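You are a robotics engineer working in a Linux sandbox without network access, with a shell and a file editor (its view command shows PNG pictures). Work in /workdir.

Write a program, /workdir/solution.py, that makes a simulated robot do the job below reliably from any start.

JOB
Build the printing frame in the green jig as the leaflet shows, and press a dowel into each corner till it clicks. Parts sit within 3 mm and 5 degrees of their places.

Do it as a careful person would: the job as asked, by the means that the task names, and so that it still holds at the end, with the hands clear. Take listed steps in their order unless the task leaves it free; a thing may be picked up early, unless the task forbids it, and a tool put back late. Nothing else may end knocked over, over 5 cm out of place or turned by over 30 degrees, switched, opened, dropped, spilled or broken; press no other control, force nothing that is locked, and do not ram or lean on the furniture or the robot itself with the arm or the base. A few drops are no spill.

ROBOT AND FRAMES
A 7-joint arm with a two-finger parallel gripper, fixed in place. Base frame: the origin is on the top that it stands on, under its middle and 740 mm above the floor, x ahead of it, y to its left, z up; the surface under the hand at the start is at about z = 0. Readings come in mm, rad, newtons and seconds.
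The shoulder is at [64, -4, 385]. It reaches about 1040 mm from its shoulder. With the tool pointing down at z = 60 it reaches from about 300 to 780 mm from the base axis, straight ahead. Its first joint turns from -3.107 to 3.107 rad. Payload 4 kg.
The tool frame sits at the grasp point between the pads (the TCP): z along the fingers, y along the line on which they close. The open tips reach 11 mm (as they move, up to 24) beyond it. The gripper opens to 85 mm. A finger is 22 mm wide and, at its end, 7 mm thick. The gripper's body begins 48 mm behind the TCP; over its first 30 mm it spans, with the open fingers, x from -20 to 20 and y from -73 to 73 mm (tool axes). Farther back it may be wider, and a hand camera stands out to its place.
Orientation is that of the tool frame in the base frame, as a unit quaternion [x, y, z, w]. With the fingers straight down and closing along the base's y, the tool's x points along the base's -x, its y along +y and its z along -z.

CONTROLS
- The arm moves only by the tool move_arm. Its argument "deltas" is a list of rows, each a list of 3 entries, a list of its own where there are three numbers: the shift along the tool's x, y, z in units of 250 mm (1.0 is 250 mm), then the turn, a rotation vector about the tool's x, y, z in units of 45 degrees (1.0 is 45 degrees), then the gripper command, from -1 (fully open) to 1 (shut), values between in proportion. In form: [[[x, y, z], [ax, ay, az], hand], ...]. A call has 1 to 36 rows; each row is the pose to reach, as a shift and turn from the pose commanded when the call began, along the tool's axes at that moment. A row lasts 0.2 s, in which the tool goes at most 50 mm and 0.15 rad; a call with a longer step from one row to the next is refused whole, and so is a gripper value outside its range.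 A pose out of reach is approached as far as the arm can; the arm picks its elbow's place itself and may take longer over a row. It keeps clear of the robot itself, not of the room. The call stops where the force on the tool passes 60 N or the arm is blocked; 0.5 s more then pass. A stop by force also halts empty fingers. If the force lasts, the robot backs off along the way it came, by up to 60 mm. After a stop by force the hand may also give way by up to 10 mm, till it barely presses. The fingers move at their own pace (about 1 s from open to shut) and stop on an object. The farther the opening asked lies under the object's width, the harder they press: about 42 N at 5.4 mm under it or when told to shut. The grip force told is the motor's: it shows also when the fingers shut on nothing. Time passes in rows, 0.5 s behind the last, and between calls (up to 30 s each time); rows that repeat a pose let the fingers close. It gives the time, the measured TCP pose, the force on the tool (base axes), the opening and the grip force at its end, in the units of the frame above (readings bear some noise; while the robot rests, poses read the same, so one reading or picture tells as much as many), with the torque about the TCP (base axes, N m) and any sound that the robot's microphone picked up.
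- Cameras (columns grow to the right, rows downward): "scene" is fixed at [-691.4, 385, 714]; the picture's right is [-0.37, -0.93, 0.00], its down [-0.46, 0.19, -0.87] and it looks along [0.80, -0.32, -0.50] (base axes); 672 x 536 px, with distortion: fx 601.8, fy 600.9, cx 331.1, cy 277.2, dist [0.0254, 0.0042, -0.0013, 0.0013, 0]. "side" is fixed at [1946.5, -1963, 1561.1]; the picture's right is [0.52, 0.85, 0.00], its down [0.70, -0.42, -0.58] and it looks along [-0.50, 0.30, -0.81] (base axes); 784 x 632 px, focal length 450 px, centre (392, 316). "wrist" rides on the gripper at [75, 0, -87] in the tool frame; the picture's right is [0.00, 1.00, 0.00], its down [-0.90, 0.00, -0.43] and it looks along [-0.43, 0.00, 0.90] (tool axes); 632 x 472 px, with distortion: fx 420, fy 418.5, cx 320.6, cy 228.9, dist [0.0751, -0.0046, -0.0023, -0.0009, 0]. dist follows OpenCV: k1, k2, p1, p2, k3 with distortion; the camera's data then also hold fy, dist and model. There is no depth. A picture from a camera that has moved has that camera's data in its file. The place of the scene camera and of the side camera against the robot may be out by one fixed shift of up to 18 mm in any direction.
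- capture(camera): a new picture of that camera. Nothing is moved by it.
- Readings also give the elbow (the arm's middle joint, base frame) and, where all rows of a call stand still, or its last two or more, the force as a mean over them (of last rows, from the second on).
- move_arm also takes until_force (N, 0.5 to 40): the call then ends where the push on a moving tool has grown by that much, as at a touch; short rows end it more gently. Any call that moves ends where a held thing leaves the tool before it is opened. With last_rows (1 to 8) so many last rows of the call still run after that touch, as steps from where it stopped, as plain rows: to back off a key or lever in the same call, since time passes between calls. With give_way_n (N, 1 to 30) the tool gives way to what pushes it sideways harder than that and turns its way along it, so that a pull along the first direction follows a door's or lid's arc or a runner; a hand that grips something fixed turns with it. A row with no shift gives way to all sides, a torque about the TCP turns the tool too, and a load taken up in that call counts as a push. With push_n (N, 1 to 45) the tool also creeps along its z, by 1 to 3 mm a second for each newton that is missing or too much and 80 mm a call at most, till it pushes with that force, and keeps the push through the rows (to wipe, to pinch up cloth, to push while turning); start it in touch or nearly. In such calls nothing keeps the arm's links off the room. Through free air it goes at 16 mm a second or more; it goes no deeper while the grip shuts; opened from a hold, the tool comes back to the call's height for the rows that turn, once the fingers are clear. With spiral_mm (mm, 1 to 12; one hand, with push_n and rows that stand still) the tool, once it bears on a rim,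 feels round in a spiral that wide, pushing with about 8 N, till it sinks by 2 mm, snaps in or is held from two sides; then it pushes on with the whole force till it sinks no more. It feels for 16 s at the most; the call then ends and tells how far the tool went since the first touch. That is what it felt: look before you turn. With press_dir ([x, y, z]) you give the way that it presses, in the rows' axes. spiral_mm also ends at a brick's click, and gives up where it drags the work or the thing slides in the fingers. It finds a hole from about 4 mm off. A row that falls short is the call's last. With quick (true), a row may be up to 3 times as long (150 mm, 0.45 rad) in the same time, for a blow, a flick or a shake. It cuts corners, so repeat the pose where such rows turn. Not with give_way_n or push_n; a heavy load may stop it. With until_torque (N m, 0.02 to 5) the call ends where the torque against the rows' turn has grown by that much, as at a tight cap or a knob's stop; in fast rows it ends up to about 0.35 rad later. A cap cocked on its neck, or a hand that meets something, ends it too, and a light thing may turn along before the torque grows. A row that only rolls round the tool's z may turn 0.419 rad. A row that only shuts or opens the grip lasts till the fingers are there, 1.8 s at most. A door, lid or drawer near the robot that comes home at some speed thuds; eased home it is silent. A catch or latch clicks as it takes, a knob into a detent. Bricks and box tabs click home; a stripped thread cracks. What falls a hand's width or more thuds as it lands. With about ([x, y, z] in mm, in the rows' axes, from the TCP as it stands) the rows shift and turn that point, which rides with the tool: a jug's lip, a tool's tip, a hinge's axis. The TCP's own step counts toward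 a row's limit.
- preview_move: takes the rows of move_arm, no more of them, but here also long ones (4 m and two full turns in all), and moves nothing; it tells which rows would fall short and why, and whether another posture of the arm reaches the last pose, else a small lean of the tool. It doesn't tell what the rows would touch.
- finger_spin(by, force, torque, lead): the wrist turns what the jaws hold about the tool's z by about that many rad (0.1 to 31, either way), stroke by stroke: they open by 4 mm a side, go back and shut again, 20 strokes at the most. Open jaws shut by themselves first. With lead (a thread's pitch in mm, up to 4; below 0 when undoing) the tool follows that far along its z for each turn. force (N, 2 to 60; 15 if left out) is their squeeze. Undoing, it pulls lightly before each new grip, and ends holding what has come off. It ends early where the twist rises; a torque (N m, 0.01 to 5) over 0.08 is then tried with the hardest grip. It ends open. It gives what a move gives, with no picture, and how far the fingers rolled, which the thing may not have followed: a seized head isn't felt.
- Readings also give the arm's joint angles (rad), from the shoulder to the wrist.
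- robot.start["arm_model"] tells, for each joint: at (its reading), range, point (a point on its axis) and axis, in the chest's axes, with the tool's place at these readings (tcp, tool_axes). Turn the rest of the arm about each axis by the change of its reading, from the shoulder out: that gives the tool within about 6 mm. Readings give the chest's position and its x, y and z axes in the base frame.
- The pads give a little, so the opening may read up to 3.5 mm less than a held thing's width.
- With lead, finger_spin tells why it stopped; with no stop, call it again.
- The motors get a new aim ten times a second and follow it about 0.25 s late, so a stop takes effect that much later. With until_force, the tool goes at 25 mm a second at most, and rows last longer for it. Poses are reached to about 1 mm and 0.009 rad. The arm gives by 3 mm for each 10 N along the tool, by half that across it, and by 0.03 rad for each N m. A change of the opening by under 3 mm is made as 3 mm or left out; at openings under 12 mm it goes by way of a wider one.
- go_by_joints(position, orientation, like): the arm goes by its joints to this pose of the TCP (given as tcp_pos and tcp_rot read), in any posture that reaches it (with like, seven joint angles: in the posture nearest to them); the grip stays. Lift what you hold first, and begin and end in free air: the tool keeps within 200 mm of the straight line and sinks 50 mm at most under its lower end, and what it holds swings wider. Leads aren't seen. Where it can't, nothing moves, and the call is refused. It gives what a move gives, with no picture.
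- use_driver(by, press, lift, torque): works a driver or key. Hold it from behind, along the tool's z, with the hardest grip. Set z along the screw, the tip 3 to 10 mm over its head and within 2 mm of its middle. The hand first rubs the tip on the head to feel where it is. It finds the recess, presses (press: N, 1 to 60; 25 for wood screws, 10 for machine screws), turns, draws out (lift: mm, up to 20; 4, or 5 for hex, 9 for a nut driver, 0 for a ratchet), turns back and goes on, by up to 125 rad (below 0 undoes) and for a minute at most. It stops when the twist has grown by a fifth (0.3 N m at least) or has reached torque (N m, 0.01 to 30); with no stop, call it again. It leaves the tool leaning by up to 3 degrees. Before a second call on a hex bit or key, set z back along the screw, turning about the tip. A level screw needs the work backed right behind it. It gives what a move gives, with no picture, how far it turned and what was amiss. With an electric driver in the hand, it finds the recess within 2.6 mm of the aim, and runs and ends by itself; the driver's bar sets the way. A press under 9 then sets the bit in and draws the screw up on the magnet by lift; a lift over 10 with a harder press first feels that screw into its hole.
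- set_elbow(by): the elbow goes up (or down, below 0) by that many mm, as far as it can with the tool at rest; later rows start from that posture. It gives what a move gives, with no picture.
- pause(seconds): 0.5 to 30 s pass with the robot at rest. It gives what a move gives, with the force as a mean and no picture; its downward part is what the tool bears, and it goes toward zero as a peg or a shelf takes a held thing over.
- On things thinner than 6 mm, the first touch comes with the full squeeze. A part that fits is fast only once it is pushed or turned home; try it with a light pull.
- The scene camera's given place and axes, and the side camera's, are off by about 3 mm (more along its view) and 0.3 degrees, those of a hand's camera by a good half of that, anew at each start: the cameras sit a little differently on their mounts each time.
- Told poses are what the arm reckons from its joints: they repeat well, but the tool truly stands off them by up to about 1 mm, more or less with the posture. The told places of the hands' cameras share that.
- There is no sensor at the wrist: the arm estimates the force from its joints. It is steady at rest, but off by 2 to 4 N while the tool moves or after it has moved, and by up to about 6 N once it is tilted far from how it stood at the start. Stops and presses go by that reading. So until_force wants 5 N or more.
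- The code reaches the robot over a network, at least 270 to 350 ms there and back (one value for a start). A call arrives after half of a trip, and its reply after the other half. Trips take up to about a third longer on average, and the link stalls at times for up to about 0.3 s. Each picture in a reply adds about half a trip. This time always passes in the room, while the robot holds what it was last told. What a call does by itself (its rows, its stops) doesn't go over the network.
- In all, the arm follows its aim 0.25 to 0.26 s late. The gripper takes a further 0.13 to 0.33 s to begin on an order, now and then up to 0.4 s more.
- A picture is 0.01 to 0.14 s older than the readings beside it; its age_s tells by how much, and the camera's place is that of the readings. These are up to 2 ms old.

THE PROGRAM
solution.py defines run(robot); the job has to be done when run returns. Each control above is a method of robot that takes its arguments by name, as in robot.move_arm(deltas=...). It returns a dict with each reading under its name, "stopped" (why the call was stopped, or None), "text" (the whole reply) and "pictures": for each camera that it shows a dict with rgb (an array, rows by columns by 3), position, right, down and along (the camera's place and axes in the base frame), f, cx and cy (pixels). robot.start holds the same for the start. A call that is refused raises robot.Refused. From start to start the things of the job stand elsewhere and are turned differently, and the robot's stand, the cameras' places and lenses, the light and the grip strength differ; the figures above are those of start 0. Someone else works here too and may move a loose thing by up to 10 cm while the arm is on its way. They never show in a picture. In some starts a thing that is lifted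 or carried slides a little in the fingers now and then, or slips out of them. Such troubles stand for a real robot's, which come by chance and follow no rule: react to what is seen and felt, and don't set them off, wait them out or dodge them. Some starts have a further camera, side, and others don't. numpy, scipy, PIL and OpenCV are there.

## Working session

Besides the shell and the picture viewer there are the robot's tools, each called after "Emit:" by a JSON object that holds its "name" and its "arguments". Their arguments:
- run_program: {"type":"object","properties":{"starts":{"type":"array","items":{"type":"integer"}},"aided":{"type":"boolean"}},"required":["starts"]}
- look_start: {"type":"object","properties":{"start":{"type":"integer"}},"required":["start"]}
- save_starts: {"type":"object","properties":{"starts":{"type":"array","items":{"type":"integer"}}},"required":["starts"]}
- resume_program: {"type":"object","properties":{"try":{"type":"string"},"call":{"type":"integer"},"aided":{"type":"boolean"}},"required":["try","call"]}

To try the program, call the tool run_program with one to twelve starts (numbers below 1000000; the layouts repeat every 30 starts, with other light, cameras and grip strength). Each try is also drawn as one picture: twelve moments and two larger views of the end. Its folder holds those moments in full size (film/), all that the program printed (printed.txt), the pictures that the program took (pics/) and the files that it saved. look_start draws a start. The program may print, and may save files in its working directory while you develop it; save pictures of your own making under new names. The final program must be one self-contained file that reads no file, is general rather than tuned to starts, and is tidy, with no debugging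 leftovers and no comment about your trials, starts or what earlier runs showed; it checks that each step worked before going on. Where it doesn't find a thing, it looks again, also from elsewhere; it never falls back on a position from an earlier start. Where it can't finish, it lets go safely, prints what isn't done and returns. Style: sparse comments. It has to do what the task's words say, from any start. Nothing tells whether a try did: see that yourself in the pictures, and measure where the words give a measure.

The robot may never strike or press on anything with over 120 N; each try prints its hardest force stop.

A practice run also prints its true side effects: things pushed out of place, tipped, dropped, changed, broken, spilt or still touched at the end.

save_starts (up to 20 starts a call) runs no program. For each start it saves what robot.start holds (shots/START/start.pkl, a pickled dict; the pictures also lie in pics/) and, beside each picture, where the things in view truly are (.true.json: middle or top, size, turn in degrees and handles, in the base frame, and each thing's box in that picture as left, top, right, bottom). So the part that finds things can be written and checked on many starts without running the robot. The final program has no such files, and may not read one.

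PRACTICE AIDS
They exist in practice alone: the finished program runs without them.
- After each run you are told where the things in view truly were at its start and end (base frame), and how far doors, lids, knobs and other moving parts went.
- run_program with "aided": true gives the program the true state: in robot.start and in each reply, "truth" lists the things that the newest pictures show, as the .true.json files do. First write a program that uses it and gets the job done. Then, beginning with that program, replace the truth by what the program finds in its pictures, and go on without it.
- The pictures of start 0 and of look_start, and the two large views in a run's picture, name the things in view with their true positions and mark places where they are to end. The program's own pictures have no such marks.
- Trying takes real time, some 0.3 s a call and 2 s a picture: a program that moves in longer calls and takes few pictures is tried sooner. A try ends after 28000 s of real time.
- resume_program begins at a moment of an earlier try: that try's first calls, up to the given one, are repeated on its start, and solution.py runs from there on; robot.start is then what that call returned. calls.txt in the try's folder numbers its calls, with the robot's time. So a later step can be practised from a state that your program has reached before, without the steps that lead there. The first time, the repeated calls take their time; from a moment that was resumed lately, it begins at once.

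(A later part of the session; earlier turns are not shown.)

View /workdir/runs/029_start76/film.png

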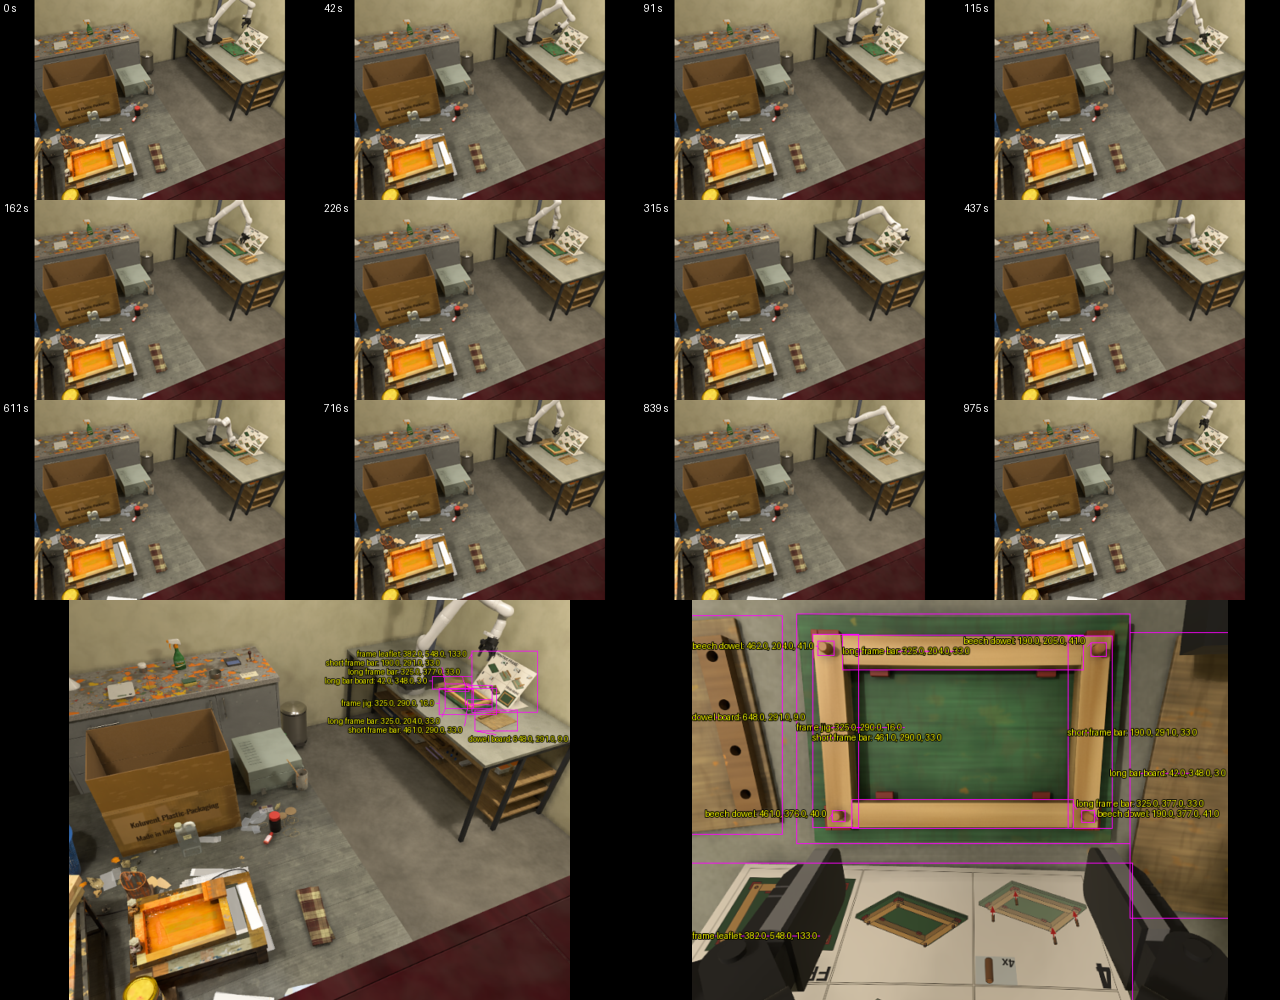

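```bash
cd /workdir && cat src/00_head.py src/75_bars.py src/70_hands.py
```

```text
"""Builds the printing frame in the jig: two long bars, two short bars, four dowels.

Lengths are in mm and angles in rad. A pose is a 4 x 4 matrix in the base frame.
"""
import copy
from contextlib import suppress
from functools import lru_cache

import cv2
import numpy as np
from scipy import ndimage
from scipy.spatial.transform import Rotation

UP = np.array([0.0, 0.0, 1.0])
DEG = np.pi / 180


class Trouble(Exception):
    """A step did not work out."""


# ---------------------------------------------------------------- geometry

def norm(v):
    return np.linalg.norm(v, axis=-1)


def unit(v):
    v = np.asarray(v, float)
    return v / np.maximum(norm(v), 1e-12)[..., None]


def wrap(a, period=2 * np.pi):
    return (a + period / 2) % period - period / 2


def pose(p=(0, 0, 0), R=np.eye(3)):
    T = np.eye(4)
    T[:3, :3], T[:3, 3] = R, p
    return T


def shift(x=0.0, y=0.0, z=0.0):
    return pose((x, y, z))


def turn(x=0.0, y=0.0, z=0.0):
    return pose(R=Rotation.from_rotvec([x, y, z]).as_matrix())


def flat(x, y, z, yaw):
    return shift(x, y, z) @ turn(z=yaw)


def inv(T):
    return pose(-T[:3, :3].T @ T[:3, 3], T[:3, :3].T)


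def apply(T, points):
    return np.asarray(points, float) @ T[:3, :3].T + T[:3, 3]


def rotvec(T):
    return Rotation.from_matrix(T[:3, :3]).as_rotvec()


def heading(T):
    return np.arctan2(T[1, 0], T[0, 0])


def levelled(T):
    return flat(T[0, 3], T[1, 3], 0, heading(T))


def raised(T, dz):
    return shift(z=dz) @ T


def blend(A, B, t):
    R = A[:3, :3] @ Rotation.from_rotvec(t * rotvec(inv(A) @ B)).as_matrix()
    return pose((1 - t) * A[:3, 3] + t * B[:3, 3], R)


def grid(*axes):
    return np.stack(np.meshgrid(*axes, indexing="ij"), -1).reshape(-1, len(axes))


def span(a, b, step):
    return np.linspace(a, b, max(2, int(np.ceil(abs(b - a) / step)) + 1))


def ramp(x, zero, one):
    return np.clip((x - zero) / (one - zero), 0, 1)


def box_distance(points, centre, half):
    d = np.abs(points - centre) - half
    return norm(np.maximum(d, 0)) + np.minimum(d.max(-1), 0)


def rod(a, b, radius, step):
    t = span(0, 1, step / max(norm(np.subtract(b, a)), 1e-6))[:, None]
    return np.c_[(1 - t) * a + t * np.array(b, float), np.full(len(t), radius)]


DOWNWARD = turn(x=np.pi)



# ---------------------------------------------------------------- bars

# A short bar's way in: along, outward, height of the lower shoulder, slope in degrees.
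TUCK = [(-2.5, 1.5, 18, 3), (-2.5, 1.5, 6, 4.5), (2, 1.5, 6, 4.5), (2, 1.5, 5, 0), (0.3, 1.5, 4, 0), (0, 0, 3, 0)]


def bar_grips(bar):
    """Grips across the bar. Those toward the camera's end show the hole and the jig's stops in one picture."""
    shape = bar.shape
    offsets = {56: 0, 64: 0.3, 45: 0.8, 15: 2.5, -25: 3} if shape is LONG else {28: 0, 42: 0.3, 15: 1, -10: 2.5, -35: 3}
    grips = []
    for offset, depth, pitch, roll, opening, flip in grid(list(offsets), [15, 11], [0, -12, 12, -24, 24, -35, 35],
                                                          [0, -8, 8, -16, 16, -24, 24], [46, 37], [0, np.pi]):
        cost = offsets[offset] + (depth < 15) * 0.6 + abs(pitch) / 25 + abs(roll) / 3.5 + (opening < 40) * 1.2
        at = shift(offset, 0, BAR_HEIGHT / 2 - depth)
        if roll == 0 or opening > 40:
            held = Held(shape, at @ fingertips(pitch * DEG, BAR_WIDTH), BAR_WIDTH)
            grips.append(Grip(cost, turn(z=flip) @ at @ fingertips(pitch * DEG, BAR_WIDTH, roll * DEG), opening, held))
    return grips


def fit_held_bar(held, view, wood):
    """Fits the bar where it was in the fingers and, if that is poor, also where it may have slid to."""
    def fit(T, reaches):
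        return Fit(held.shape, view.tool @ T, [view], (3, 0.7, 1.5, 1, 1.5, 0.7), reaches=reaches, alike=wood)

    def merit(fit):
        doubt = 0.008 * misfit(held.shape, view.tool @ held.T, fit.T)[0]
        return fit.share * min(1, fit.count / 60) - doubt if held.can_be(inv(view.tool) @ fit.T) else -1

    best = first = fit(held.T, (1.8, 1.2, 0.8, 0.8))
    for along, pitch in sorted(grid(np.arange(-18, 19, 6), np.arange(-18, 19, 6)), key=norm):
        if best.share > 0.92 and merit(best) > 0.7:
            break
        slid = fit(shift(z=15) @ turn(y=pitch * DEG) @ shift(z=-15) @ held.T @ shift(along), (4.5, 3, 1.8, 1.2, 0.8))
        if merit(slid) > merit(best) + 0.05 * (best is first):
            best = slid
    return best if best is first else max(best, fit(inv(view.tool) @ best.T, (2.5, 1.8, 1.2, 0.8)), key=merit)


class Bars(Hands):
    """Lays the bars."""

    def bar_goal(self, slot):
        """Where a bar belongs in the jig; a short one also follows the holes of the long ones."""
        if slot.shape is LONG:
            return shift(y=0.25 * np.sign(slot.at[1])) @ slot.T
        holes = [apply(self.laid[bar].T, (np.sign(slot.at[0]) * LONG.hole_at, 0, 0)) for bar in slots_for(LONG)]
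        x, y, _ = np.mean(holes, 0)
        return blend(slot.T, flat(x, y, slot.at[2], np.arctan2(*(holes[1] - holes[0])[1::-1])), 0.6)

    def bar_goals(self, slot):
        return [self.jig.T @ self.bar_goal(slot) @ turn(z=twin) for twin in (0, np.pi)]

    def take_bar(self, bar, choice, choose):
        def refit(views):
            return Fit(bar.shape, bar.T, views, (3, 3, 2, 2, 1, 1.5), self.screens() + self.boxes(but=[bar]))

        grip, leg = self.approach(bar, choice, choose, refit)
        self.arm.path(leg.way_in[:2])
        if self.arm.touch(leg.way_in[2], 10) or self.arm.touch(leg.T, 10):
            raise Trouble("the fingers met something beside the " + bar.shape.name)
        self.close_on(bar, grip)
        self.arm.path(leg.way_out[1:], 15)
        self.gauge_bar(self.snap(), 0.85)

    def gauge_bar(self, view, least=0.55):
        """Measures how the bar sits in the fingers, where it fits at least that well. Gives its pose."""
        self.check_hold()
        held = self.arm.held
        best = fit_held_bar(held, view, self.frame_boxes())
        log("gauge", best.share, best.count, misfit(held.shape, view.tool @ held.T, best.T), (inv(held.T) @ inv(view.tool) @ best.T)[:3, 3],
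            np.degrees(rotvec(inv(held.T) @ inv(view.tool) @ best.T)))
        if best.share > least and held.can_be(inv(view.tool) @ best.T):
            held.T = inv(view.tool) @ best.T
        return view.tool @ held.T

    def sight_bar(self, slot):
        """The held bar and its place, as one picture shows them; no place where the jig is not where it was."""
        view = self.snap()
        bar = self.gauge_bar(view)
        work = joined([Part(JIG, np.eye(4)), *self.laid.values()])
        jig = refind(work, self.jig.T, [view], (1.2, 1.2, 0.6, 0.1, 0.1, 0.15), self.screens() + self.carried(view), 0.5)
        log("jig in hand view", jig.share, jig.count, (inv(self.jig.T) @ jig.T)[:3, 3], np.degrees(rotvec(inv(self.jig.T) @ jig.T)))
        goal = jig.T @ self.bar_goal(slot)
        return bar, goal @ turn(z=np.pi * (goal[:3, 0] @ bar[:3, 0] < 0)) if jig.share > 0.45 else None

    def line_up(self, slot, height):
        """Brings the held bar to that height over its place. Gives the place, or None."""
        for _ in range(2):
            bar, goal = self.sight_bar(slot)
            if goal is None:
                return None
            off = misfit(slot.shape, raised(goal, height), bar)
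            log("line up", off)
            if off[:2].max() < 0.6 and off[2] < 1.5:
                break
            self.arm.path([raised(goal, height) @ inv(bar) @ self.arm.aim], 10)
        return goal

    def tuck_in(self, goal, tool):
        """Brings a short bar down between the long ones: one end first and up to its long bar, so that the other has room."""
        outward, ways = np.sign(goal[:2, 1] @ (goal[:2, 3] - self.jig.at[:2])), []
        for end in (-1, 1):
            shoulder = shift(end * (SHORT.length / 2 - LAP))
            way = [goal @ shift(end * along, outward * aside, height) @ shoulder @ turn(y=end * slope * DEG)
                   @ inv(shoulder) @ tool for along, aside, height, slope in TUCK]
            if len(self.planner.follow(way, self.arm.q)[0]):
                gap = min(least_gap(self.arm.spheres(), way, self.planner.fixed()), 15)
                ways.append((gap - norm((way[1] - way[3])[:3, 3]) / 100, way))
        if ways and max(gap for gap, _ in ways) > 1:
            self.arm.path(max(ways, key=lambda way: way[0])[1], 2)

    def seat_bar(self, slot, goal, height):
        """Sets the bar down from that height; False where it does not go down to its place."""
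        tool = inv(raised(goal, height)) @ self.arm.aim
        if slot.shape is SHORT:
            self.tuck_in(goal, tool)
        for radius in (0, 1.4, 2.4):
            if radius:
                self.arm.wiggle(raised(self.arm.aim, -1.5), radius)
            self.arm.touch(raised(goal, -1) @ tool, 7, 3)
            bar, seen = self.sight_bar(slot)
            off = misfit(slot.shape, goal if seen is None else seen, bar)
            log("set down", radius, off)
            if off[2] < 4.5:
                if seen is not None and slot.shape is SHORT and 0.9 < off[1] < 6:
                    self.arm.line(levelled(seen) @ inv(levelled(bar)) @ self.arm.aim, 1.5)
                return True
        return False

    def put_bar(self, slot):
        held = self.arm.held
        for _ in range(4):
            legs = self.legs_for(held, self.bar_goals(slot))
            if not legs:
                raise Trouble("the " + slot.shape.name + " cannot be laid in this grip")
            leg, planned = self.enter(legs), held.T
            self.gauge_bar(self.snap())
            if misfit(slot.shape, planned, held.T).max() > 4:
                continue
            self.arm.path(leg.way_in[1:-1], 15)
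            goal = self.line_up(slot, hover_height(held))
            if goal is not None and self.seat_bar(slot, goal, hover_height(held)):
                self.let_go(leg)
                self.inspect([slot])
                if slot not in self.laid:
                    raise Trouble("the " + slot.shape.name + " does not lie in its place")
                return
            self.arm.path(leg.way_in[-2::-1], 15)
            self.inspect()
        raise Trouble("the " + slot.shape.name + " did not go into its place")


# ---------------------------------------------------------------- taking and carrying

class Held(Part):
    """A part in the tool's frame, with its width between the fingers."""

    def __init__(self, shape, tool, width):
        super().__init__(shape, inv(tool))
        self.width = width
        self.release = width + 11
        self.planned, self.source = self.T, None

    def can_be(self, T):
        """Whether the part can have got there: it slides and tips between the pads, and a bar does not rise."""
        D = T @ inv(self.planned)
        aside = apply(D, 15 * UP)[1]
        if self.shape is DOWEL:
            return abs(aside) < 1.3 and abs(T[1, 2]) < 3 * DEG
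        rise = (apply(inv(self.planned), 15 * UP) - apply(inv(T), 15 * UP))[2]
        return abs(aside) < 3.5 and np.hypot(D[0, 1], D[2, 1]) < 4 * DEG and rise < 5


class Grip:
    """A way to take a part: the tool's pose in the part's frame, and how the part then sits in the tool."""

    def __init__(self, cost, tool, opening, held):
        self.cost, self.tool, self.opening, self.held = cost, tool, opening, held


class Leg:
    """A way from free air to a working pose and out again, with the postures that trace it."""

    def __init__(self, way_in, way_out, first, last, cost):
        self.way_in, self.way_out, self.T = way_in, way_out, way_out[0]
        self.first, self.last, self.cost = first, last, cost


def fingertips(pitch, width, roll=0.0):
    """Pose of a tool that points down, with the lowest corners of its pads at the origin's height."""
    return shift(z=11 * abs(np.sin(pitch))) @ turn(x=roll) @ DOWNWARD @ turn(y=pitch) @ shift(z=-tip_reach(width))


def least_gap(spheres, corners, boxes, step=12.0, floor=0.0):
    return clearance(swept(spheres, trace(list(corners), step)), boxes, floor).min()


def hover_height(held):
    """How far above its place a part is clear of what it goes between."""
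    return 28.0 if held and held.shape is SHORT else 17.0


class Hands(Bench):
    """Takes parts up and brings them to their places."""

    def __init__(self, robot):
        super().__init__(robot)
        self.last_grip, self.failed_grips = None, []

    def way_up(self, T, hand, held, boxes, high):
        """Corners of a clear way from T into free air; it slides out low from under whatever overhangs."""
        fixed, up = self.planner.fixed(), unit(UP - T[:3, 1] * T[2, 1])
        spheres, lean = np.r_[hand, load_spheres(held)], np.r_[hand, load_spheres(held) - (0, 0, 0, 3)]
        low = pose(hover_height(held) * up) @ T
        if least_gap(lean, [T, low], fixed, floor=-np.inf) < 4:
            return None
        for reach in (0, 30, 60, 100, 150):
            ways = [[T, low, pose(reach * side + 32 * up) @ T, pose(reach * side + high * up) @ T]
                    for side in circle(12 if reach else 1)]
            ways = [way for way in ways if least_gap(spheres, way[-1:], fixed) > 18]
            gaps = [min(least_gap(lean, way[1:3], fixed) - 4, least_gap(spheres, way[2:], fixed) - 6,
                        least_gap(spheres, way[1:], boxes) + 10 * (reach == 0) - 2) for way in ways]
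            if max(gaps, default=0) > 0:
                return ways[np.argmax(gaps)]
        return None

    def leg(self, T, coming, leaving, boxes, high=80):
        """A leg to the tool pose T; coming and leaving are the opening and the part held on either way."""
        ways, crowding = [], 0.0
        up = unit(UP - T[:3, 1] * T[2, 1])
        hands = [hand_spheres(opening, fine=True) for opening, _ in (coming, leaving)]
        for hand in hands:
            low = pose(1.8 * up) @ T
            if clearance(placed(hand, low), boxes) < 1.2 or least_gap(hand, [low, pose(40 * up) @ T], boxes, 4) < 1.2:
                return None
            crowding = max(crowding, 5 - least_gap(hand, [pose(5 * up) @ T, pose(20 * up) @ T], boxes, 5))
        if not len(self.arm.kin.postures(T)):
            return None
        for hand, (_, held) in zip(hands, (coming, leaving)):
            ways.append(self.way_up(T, hand, held, boxes, high))
            if ways[-1] is None:
                return None
        way_in, way_out = ways[0][::-1], ways[1]
        first, last, cost = self.planner.follow(trace(way_in + way_out[1:], 45))
        return Leg(way_in, way_out, first, last, cost + 0.5 * crowding) if len(first) else None

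    def legs_for(self, held, goals, but=()):
        """Legs that put the held part at one of the goals."""
        boxes = self.boxes(but)
        legs = [self.leg(goal @ inv(held.T), (held.width, held), (held.release, None), boxes) for goal in goals]
        return [leg for leg in legs if leg]

    def hidden(self, part, leg):
        """Whether other things hide the part from the start of a leg."""
        eye, boxes = self.view.imagined(leg.way_in[0]).eye, self.screens() + self.boxes(but=[part])
        return np.any([box.hides(eye, part.core) for box in boxes], 0).mean() > 0.5

    def tried(self, T):
        """The price of a tool pose like those that have failed."""
        return 1.5 * sum(norm(T[:3, 3] - F[:3, 3]) < 20 and np.trace(T[:3, :3] @ F[:3, :3].T) > 2.8
                         for F in self.failed_grips)

    def choose(self, part, grips, goals):
        """The cheapest grip that takes the part and can also put it at a goal, as (cost, grip, leg); or None."""
        boxes, best, known = self.boxes(but=[part]), None, {}
        prices = [grip.cost + self.tried(part.T @ grip.tool) for grip in grips]
        for own, grip in sorted(zip(prices, grips), key=lambda priced: priced[0]):
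            if best and own > best[0] - 1.2:
                break
            key = grip.held.T.round(2).tobytes()
            if known.get(key) == []:
                continue
            pick = self.leg(part.T @ grip.tool, (grip.opening, None), (grip.held.width, grip.held), boxes)
            if not pick:
                continue
            if key not in known:
                known[key] = self.legs_for(grip.held, goals(grip.held), [part])
            if known[key]:
                first, cost = (np.concatenate([getattr(leg, name) for leg in known[key]]) for name in ("first", "cost"))
                pick.cost += (cost + 0.3 * np.abs(pick.last[:, None] - first).max(2)).min(1)
                total = own + pick.cost.min() + 2.5 * self.hidden(part, pick)
                if not best or total < best[0]:
                    best = total, grip, pick
        log("choose", part.at, best and (round(best[0], 1), round(best[1].cost, 1), best[1].held.width, best[1].opening, best[1].held.T[:3, 3], best[2].T[:3, 2], len(known)))
        return best

    def enter(self, legs):
        """Goes to the start of the cheapest leg."""
        options = [(cost, leg.way_in[0], q) for leg in legs for q, cost in zip(leg.first, leg.cost)]
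        return [leg for leg in legs for _ in leg.first][self.travel(options)]

    def approach(self, part, choice, choose, refit, opening=0):
        """Goes over a loose part and looks at it again. Gives the grip, and the leg put right by that look."""
        for _ in range(3):
            _, grip, leg = choice
            self.last_grip, change = leg.T, np.eye(4)
            self.arm.open(max(grip.opening, opening))
            self.enter([leg])
            if not self.hidden(part, leg):
                views = part.views[-1:] + [self.snap()]
                fit = refit(views)
                log("hover fit", fit.share, fit.last_share, fit.T[:3, 3], fit.T[:3, 3] - part.at, np.degrees(rotvec(fit.T @ inv(part.T))))
                if fit.last_share < 0.55:
                    raise Trouble("the " + part.shape.name + " is not where it was")
                change, part.T, part.views = fit.T @ inv(part.T), fit.T, views
            if norm(apply(change, leg.T[:3, 3]) - leg.T[:3, 3]) < 2.5 and norm(rotvec(change)) < 5 * DEG:
                self.arm.open(grip.opening)
                way_in, way_out = ([change @ T for T in way] for way in (leg.way_in, leg.way_out))
                return grip, Leg(way_in, way_out, leg.first, leg.last, leg.cost)
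            choice = choose()
            if not choice:
                break
        raise Trouble("no grip reaches the " + part.shape.name)

    def close_on(self, part, grip):
        self.arm.grip(grip.held.width - 8 if grip.held.width > 20 else 0)
        if not -3.5 < self.arm.width - grip.held.width < 3:
            raise Trouble("the fingers did not close on the " + part.shape.name)
        self.loose.remove(part)
        self.arm.held = copy.copy(grip.held)
        self.arm.held.source = self.arm.aim @ grip.held.T

    def holds(self):
        return bool(self.arm.held) and -4.5 < self.arm.width - self.arm.held.width < 3

    def check_hold(self):
        if not self.holds():
            raise Trouble("the " + self.arm.held.shape.name + " left the fingers")

    def let_go(self, leg):
        """Opens the fingers and leaves by the leg's way out."""
        held, self.arm.held = self.arm.held, None
        self.arm.grip(held.release)
        start = pose((self.arm.aim[:3, 3] - leg.T[:3, 3]) * (1, 1, 0))
        self.arm.path([raised(self.arm.aim, 14)] + [start @ T for T in leg.way_out[2:]], 15)

    def back_off(self):
        """Opens fingers that hold nothing that they should, and rises into free air."""
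        arm = self.arm
        if not self.holds():
            arm.held = None
            if arm.opening < max(arm.width - 1, 1):
                arm.grip(min(85, arm.width + 10))
        arm.line(raised(arm.T, 3), 3)
        if arm.aim[2, 3] < 110:
            way = self.way_up(arm.aim, hand_spheres(arm.width, fine=True), arm.held, [], 75)
            if way:
                arm.path(way[1:], 15)

    def spare_places(self, shape, upright=False):
        """Free places along the middle of the jig, where a part can be put down and taken anew."""
        if upright:
            places = [flat(u, 0, DECK + DOWEL_LENGTH / 2, yaw) for u in (0, -50, 50) for yaw in turns(360, 45)]
        elif shape is DOWEL:
            places = [lying(u, 0, DECK + DOWEL_RADIUS, yaw) for u in (0, -50, 50) for yaw in turns(360, 30)]
        else:
            places = [flat(0, 0, BAR_LEVEL, yaw + twin) for yaw in (0, -0.15, 0.15) for twin in (0, np.pi)]
        boxes = self.boxes(but=[self.jig])
        places = [self.jig.T @ T for T in places]
        return [T for T in places if clearance(placed(shape.spheres, T), boxes, -np.inf) > 12]

    def lay_down(self, places):
        """Lays the held part at one of the places and looks at it there."""
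        held = self.arm.held
        legs = self.legs_for(held, places)
        if not legs:
            raise Trouble("there is no place to put the " + held.shape.name + " down")
        leg = self.enter(legs)
        self.check_hold()
        self.arm.path(leg.way_in[1:-1], 15)
        self.arm.touch(raised(leg.T, -4), 6, 3)
        self.let_go(leg)
        self.scan(around((leg.T @ held.T)[:3, 3], 110))
```

```bash
cd /workdir && cat src/30_arm.py src/60_look.py
```

```text
# ---------------------------------------------------------------- arm

class Arm:
    """Absolute moves on top of the robot's relative ones."""

    def __init__(self, robot):
        self.robot = robot
        self.kin = Kinematics(robot.start)
        self.planner = Planner(self.kin)
        self.held, self.clicked = None, False
        self.note(robot.start)
        self.opening = min(self.width, 85.0)
        self.aim = self.T.copy()

    def note(self, reply):
        self.reply = reply
        self.T = pose(reply["tcp_pos"], Rotation.from_quat(reply["tcp_rot"]).as_matrix())
        self.q = np.array(reply["joint angles"], float)
        self.width, self.force = reply["width"], np.array(reply["wrist_force"], float)
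        self.stopped = reply["stopped"]
        log("   .", reply["clock"], self.T[:3, 3], self.T[:3, 2], "F", self.force, "w", self.width, (self.stopped or "")[:70], extras(reply))
        self.clicked |= any(sound in str(reply.get("heard")) for sound in ("snap", "click"))
        if self.stopped:
            self.aim = self.T.copy()
        if self.held and "left the tool" in (self.stopped or ""):
            raise Trouble("the " + self.held.shape.name + " slipped out of the fingers")

    def spheres(self):
        return np.r_[hand_spheres(self.width), load_spheres(self.held)]

    def rows(self, poses, **options):
        start = self.aim
        steps = [inv(start) @ T for T in poses]
        hand = float(np.clip(1 - self.opening / 42.5, -1, 1))
        deltas = [[(D[:3, 3] / 250).tolist(), (rotvec(D) / (np.pi / 4)).tolist(), hand] for D in steps]
        try:
            reply = self.robot.move_arm(deltas=deltas, **options)
        except self.robot.Refused as why:
            raise Trouble("a move was refused") from why
        self.note(reply)
        if self.stopped and "row's line" in self.stopped:
            self.aim = min(trace([start] + poses, 0.2), key=lambda T: norm(T[:3, 3] - self.T[:3, 3])).copy()
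        elif not self.stopped:
            self.aim = poses[-1].copy()
        return not self.stopped

    def line(self, goal, step=30.0, dwell=0, **options):
        """Straight move; False where it was stopped."""
        poses = between(self.aim, goal, step) + [goal] * dwell
        return all(self.rows(poses[i:i + 36], **options) for i in range(0, len(poses), 36))

    def path(self, corners, step=30.0):
        poses = trace([self.aim] + list(corners), step)[1:]
        if not all(self.rows(poses[i:i + 36]) for i in range(0, len(poses), 36)):
            raise Trouble("a move was stopped")

    def touch(self, goal, force, step=5.0):
        """Moves toward the goal until something pushes back; True where something did."""
        direction = unit(goal[:3, 3] - self.aim[:3, 3])
        for _ in range(4):
            before = self.T[:3, 3]
            if self.line(goal, step, until_force=force):
                return False
            if "changed" not in self.stopped or (self.T[:3, 3] - before) @ direction < 1.5:
                return True
            if -self.force @ direction > 0.5 * force + 3:
                return True
        return True

    def wiggle(self, centre, radius):
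        """Circles ever wider round a pose that bears down lightly, so that a part which sits on an edge drops in."""
        radii = np.minimum(np.linspace(0.4, 1.2, 24), 1) * radius
        self.rows([pose(side) @ centre for side in radii[:, None] * np.tile(circle(8), (3, 1))] + [centre])

    def grip(self, opening):
        self.opening = opening
        self.rows([self.aim])

    def open(self, opening):
        if abs(self.width - opening) > 1.5:
            self.grip(opening)

    def go(self, goal, q):
        """Goes by a planned joint route to the posture q at the goal; False where there is no way."""
        route = self.planner.route(self.q, q, self.spheres())
        if route is None:
            return False
        poses = list(self.kin.forward(route)[0][:-1]) + [goal]
        return all(self.swing(self.q, corner, T) for corner, T in zip(route, poses))

    def swing(self, start, q, T):
        """A straight joint move, in parts where it is long or the robot refuses it whole."""
        size = np.abs(q - start).max()
        if size < 1.1:
            try:
                self.note(self.robot.go_by_joints(position=T[:3, 3].tolist(), like=q.tolist(),
                                                  orientation=Rotation.from_matrix(T[:3, :3]).as_quat().tolist()))
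            except self.robot.Refused as why:
                log("refused", why, size, q)
                if size < 0.15:
                    return self.line(T) and np.abs(self.q - q).max() < 0.3
            else:
                self.aim = self.T.copy() if self.stopped else T.copy()
                return not self.stopped and np.abs(self.q - q).max() < 0.3
        half = (start + q) / 2
        return self.swing(start, half, self.kin.forward(half)[0][0]) and self.swing(half, q, T)


def between(A, B, step):
    D = inv(A) @ B
    n = int(max(1, np.ceil(norm(D[:3, 3]) / step), np.ceil(norm(rotvec(D)) / min(0.12, step / 150))))
    return [blend(A, B, i / n) for i in range(1, n + 1)]


def trace(corners, step):
    return corners[:1] + [T for A, B in zip(corners, corners[1:]) for T in between(A, B, step)]


# ---------------------------------------------------------------- looking round

def ring_of_boxes(inner, height):
    return [Box(flat(60, 0, 0, a) @ shift(inner + 200), (200, 100 + 0.7 * inner, height)) for a in turns(360, 30)]


class Bench:
    """The arm, its camera and what is known of the things on the table."""

    def __init__(self, robot):
        self.robot, self.arm = robot, Arm(robot)
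        self.planner = self.arm.planner
        picture = robot.start["pictures"]["wrist"]
        self.camera = Camera(inv(self.arm.T) @ camera_pose(picture))
        self.view = View(picture, self.camera, self.arm.width)
        self.leaflet = self.jig = self.rack = None
        self.loose, self.laid = [], {}

    def boxes(self, but=()):
        """The boxes of all the low things."""
        parts = [self.jig, self.rack] + self.loose + [self.in_jig(slot) for slot in self.laid if slot not in but]
        return [box for part in parts if part and part not in but for box in part.boxes]

    def screens(self):
        return STAND + (self.leaflet.boxes if self.leaflet else [])

    def in_jig(self, slot):
        return self.laid.get(slot, slot).moved(self.jig.T)

    def carried(self, view):
        return self.arm.held.moved(view.tool).boxes if self.arm.held else []

    def snap(self):
        self.view = View(self.robot.capture(camera="wrist")["pictures"]["wrist"], self.camera, self.arm.width)
        note_view(self.view)
        return self.view

    def travel(self, options):
        """Goes to the cheapest of the options (cost, pose, posture) that there is a way to; gives its index."""
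        self.planner.things = self.boxes()
        costs = [cost + 0.4 * np.abs(q - self.arm.q).max() + 0.08 * np.abs(q - self.arm.q).sum()
                 for cost, _, q in options]
        for k in np.argsort(costs)[:5]:
            if self.arm.go(*options[k][1:]):
                return k
        raise Trouble("there is no way for the arm")

    def look(self, points, distance, unlike=(), apart=25 * DEG, like=()):
        """Takes a picture of the points from about that far, and from a side unlike that of other views."""
        points = np.atleast_2d(points)
        centre = (points.min(0) + points.max(0)) / 2
        opening = self.arm.width if self.arm.held else 85
        hand = np.r_[hand_spheres(opening), self.arm.spheres()]
        view, choices = self.view.imagined(np.eye(4), opening), []
        sight = view.rays([(view.centre[0], 0.34 * view.size[1])])[0]
        ahead = np.arctan2(-sight[0], sight[2])
        for yaw, pitch, roll, far in grid(turns(360, 22.5), np.array([-30, -15, 0, 15, 30]) * DEG,
                                          np.array([-25, 0, 25]) * DEG, [1, 1.25]):
            T = turn(z=yaw) @ DOWNWARD @ turn(x=roll) @ turn(y=ahead + pitch)
            ray = T[:3, :3] @ sight
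            T[:3, 3] = centre - far * distance * ray - T[:3, :3] @ view.eye
            cost = 10 * (1 + ray[2]) + 2 * (far - 1)
            cost += sum(10 * max(0, apart - np.arccos(min(1, ray @ unit(centre - other.eye)))) for other in unlike)
            cost += sum(1 + T[:2, 0] @ other.tool[:2, 0] for other in like)
            choices.append((cost + 12 * (1 - view.imagined(T).sees(points, self.screens()).mean()), T))
        self.planner.things, options = self.boxes(), []
        for cost, T in sorted(choices, key=lambda choice: choice[0]):
            if len(options) > 20 and cost > min(option[0] for option in options) + 1:
                break
            postures, _, strains = self.planner.follow([T])
            if len(postures):
                clear = self.planner.gap(postures, hand) > 22
                options += [(cost + strain, T, q) for q, strain in zip(postures[clear], strains[clear])]
        self.travel(options)
        self.arm.open(opening)
        return self.snap()

    def sweep(self, azimuths, radius=470):
        return [self.look((60 + radius * np.cos(a), radius * np.sin(a), 0) + grid([-60, 60], [-60, 60], [0]), 620)
                for a in np.array(azimuths) * DEG]

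    def survey(self):
        """Finds the leaflet and the jig, and calibrates the camera on the jig. Gives the wide views."""
        self.arm.line(raised(self.arm.aim, max(0, 400 - self.arm.aim[2, 3])))
        self.planner.room = ring_of_boxes(300, 262) + ring_of_boxes(700, 2000)
        views, jig, leaflet = [self.view], None, None
        for azimuths in ((130, 85, 45, 5, -35), (-60, -15, 25, 65, 105, 155)):
            views += self.sweep(azimuths)
            for view in views:
                view.note_grey()
            leaflet = find_leaflet(views)
            self.leaflet = Part(LEAFLET, leaflet.T) if leaflet and leaflet.share > 0.25 else None
            jig = find_jig(views, WORKSPACE, self.screens())
            if self.leaflet and jig and jig.share > 0.5:
                break
        if not self.leaflet or not jig or jig.share <= 0.5:
            raise Trouble("the jig or the leaflet is not to be seen")
        wall = Box(flat(*self.leaflet.at[:2], 0, heading(self.leaflet.T)) @ shift(y=600), (1200, 490, 2000))
        self.planner.room = self.leaflet.boxes + [wall]
        self.jig = Part(JIG, levelled(jig.T))
        close = []
        for _ in range(3):
            close.append(self.look(self.jig_corners(), 360, like=close[-1:], unlike=close, apart=18 * DEG))
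        self.jig.T = levelled(calibrate(self.camera, views + close, self.jig.T, self.screens()))
        return views

    def jig_corners(self):
        return apply(self.jig.T, grid([-165, 0, 165], [-115, 0, 115], [DECK]))

    def wooden_areas(self, views):
        areas = blots(views, WORKSPACE, 15, woodness, self.screens() + self.frame_boxes() + self.jig.boxes, 2500)
        return [area for area in areas if self.within_reach(area.mean(0))]

    def frame_boxes(self):
        return [box for slot in self.laid for box in self.in_jig(slot).boxes]

    def take_stock(self, views):
        """Finds the rack, and looks closely at whatever the views show of wood."""
        rack = find_rack(views, WORKSPACE, self.screens() + self.jig.boxes)
        self.rack = Part(RACK, levelled(rack.T)) if rack and rack.share > 0.5 else None
        for area in self.wooden_areas(views):
            self.scan(area)

    def within_reach(self, xy):
        point = np.r_[xy, 30, 0][None]
        return 130 < norm(xy - self.arm.kin.shoulder[:2]) < 900 and clearance(point, self.planner.room) > 0

    def scan(self, area, unlike=()):
        """Looks at an area from above and notes the loose parts in it."""
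        view = self.look(grid(*np.linspace(*area, 4).T, [15]), np.clip(0.65 * norm(area[1] - area[0]), 270, 400), unlike)
        self.take_note(view, area + [[-100], [100]])

    def take_note(self, view, area):
        screens = self.screens() + self.carried(view)
        walls = screens + self.jig.boxes + self.frame_boxes()
        self.loose = [part for part in self.loose if (np.clip(part.at[:2], *area) != part.at[:2]).any()
                      or view.sees(part.core, walls).mean() < (0.9 if part.shape is DOWEL else 0.5)]
        self.check_rack(view, area)
        self.loose += self.spot_bars(view, area, screens)
        dowels = self.spot_dowels([view], area, screens)
        upright = [dowel.at for dowel in dowels if stands(dowel.T)]
        if upright:
            log("upright", upright)
            dowels = self.spot_dowels([self.look(upright, 260, [view], 40 * DEG), view], area, screens)
        self.loose = dowels + [part for part in self.loose if part.shape is not DOWEL
                               or not any(in_line(part, new, view.eye) or norm(part.at - new.at) < 9 for new in dowels)]
        log(*["\nloose %s %s %s" % (p.shape.name, p.at, np.degrees(Rotation.from_matrix(p.T[:3, :3]).as_euler("ZYX"))) for p in self.loose])

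    def loose_dowels(self):
        return [part for part in self.loose if part.shape is DOWEL]

    def taken(self):
        """The room that bars and the frame's dowels take up."""
        return self.frame_boxes() + [box for part in self.loose if part.shape is not DOWEL for box in part.boxes]

    def spot_bars(self, view, area, screens):
        """The rack's rail, with its holes, can look like a bar."""
        rail = [block((-14, 14), (-95, 95), (0, 26)).moved(self.rack.T)] if self.rack else []
        return find_bars(self.wanted(LONG, SHORT), view, area, screens, self.boxes(), self.taken() + rail, rail)

    def spot_dowels(self, views, area, screens):
        sockets = [self.rack.T @ shift(0, y, 23) for y in (-75, -25, 25, 75)] if self.rack else []
        sockets += [raised(self.in_jig(slot).T, 8.5) for slot in self.open_corners()]
        in_frame = [self.in_jig(slot) for slot in self.laid if slot.shape is DOWEL]
        dowels = find_dowels(views, area, screens, self.boxes(but=self.loose_dowels()), sockets, self.taken())
        return [dowel for dowel in dowels if not any(in_line(dowel, other, views[-1].eye) for other in in_frame)]

    def wanted(self, *shapes):
        return [shape for shape in shapes if any(slot not in self.laid for slot in slots_for(shape))]

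    def open_corners(self):
        return [] if self.wanted(LONG, SHORT) else [slot for slot in slots_for(DOWEL) if slot not in self.laid]

    def check_rack(self, view, area):
        if self.rack and not view.sees(apply(self.rack.T, [(0, -60, 18), (0, 60, 18)])).all():
            return
        boxes = self.screens() + self.jig.boxes + self.frame_boxes() + self.carried(view)
        fit = self.rack and Fit(RACK, self.rack.T, [view], (3, 3, 0.5, 0.05, 0.05, 1), boxes)
        if not fit or fit.share < 0.45:
            fit = find_rack([view], area, boxes)
        log("rack fit", fit and (fit.share, fit.T[:3, 3]))
        if fit and fit.share > 0.45:
            self.rack = Part(RACK, levelled(fit.T))

    def refit_jig(self, view, hidden):
        boxes = self.screens() + self.boxes(but=[self.jig]) + self.carried(view) + hidden
        return Fit(JIG, self.jig.T, [view], (3, 3, 0.4, 0.05, 0.05, 1), boxes)

    def inspect(self, expected=()):
        """Looks at the jig from above and notes where it stands and where the bars lie in it."""
        hidden = [box for slot in expected for box in self.in_jig(slot).boxes]
        view = self.look(self.jig_corners(), 330)
        fit = self.refit_jig(view, hidden)
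        log("inspect jig", fit.share, fit.T[:3, 3], heading(fit.T) / DEG)
        if fit.share < 0.55:
            views = [self.look(self.jig_corners(), 560, unlike=[view]), view]
            fit = find_jig(views, around(self.jig.at, 420), self.screens())
            if not fit or fit.share < 0.4:
                raise Trouble("the jig is not to be seen")
            twin = np.cos(heading(fit.T) - heading(self.jig.T)) < 0
            self.jig.T = levelled(fit.T) @ turn(z=np.pi * twin)
            view = self.look(self.jig_corners(), 330)
            fit = self.refit_jig(view, hidden)
        self.jig.T = levelled(fit.T)
        for slot in SLOTS[:4]:
            if slot in self.laid or slot in expected:
                self.check_bar(slot, view, hidden if slot in self.laid else [])
        return view

    def check_bar(self, slot, view, hidden):
        """Notes a bar as laid where the view shows it seated, and as gone where the jig shows through.

        A short bar's ends may swing outward till dowels hold them.
        """
        bar, boxes = self.in_jig(slot), self.screens() + self.boxes(but=[slot]) + self.carried(view) + hidden
        swings = sorted(grid([0, 4, 8, 12], [0, 4, 8, 12]), key=sum) if slot.shape is SHORT and slot in self.laid else []
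        fit = None
        for T in [bar.T] + [self.jig.T @ swung(slot, *ends) for ends in swings]:
            if not fit or fit.share < 0.8:
                new = Fit(slot.shape, T, [view], (1.5, 1.5, 0.5, 0.3, 0.1, 0.6), boxes, (4, 2.5, 1.5, 1))
                fit = new if not fit or new.share > fit.share + 0.05 else fit
        off = misfit(slot.shape, self.jig.T @ slot.T, fit.T)
        log("check", slot.shape.name, fit.share, off, (inv(self.jig.T) @ fit.T)[:3, 3])
        if fit.share > 0.7 and (off < (2.6, 15 if swings else 2.6, 2.6)).all():
            T = inv(self.jig.T) @ fit.T
            self.laid[slot] = Part(slot.shape, raised(levelled(T), BAR_LEVEL))
        elif view.sample(greenness(view), view.project(bar.core)).mean() > 0.4:
            self.laid.pop(slot, None)


def swung(slot, first, second):
    """A short bar's place, with its ends that far outward."""
    outward = np.sign(slot.at[0])
    return shift(outward * (first + second) / 2) @ slot.T @ turn(z=outward * (first - second) / SHORT.length)


def misfit(shape, A, B):
    """How far the ends of a bar at B lie from those at A: along, across and above it."""
    ends = np.array([(-0.5, 0, 0), (0.5, 0, 0)]) * shape.length
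    D = inv(A) @ B
    return np.abs(apply(D @ turn(z=np.pi * (D[0, 0] < 0)), ends) - ends).max(0)
```

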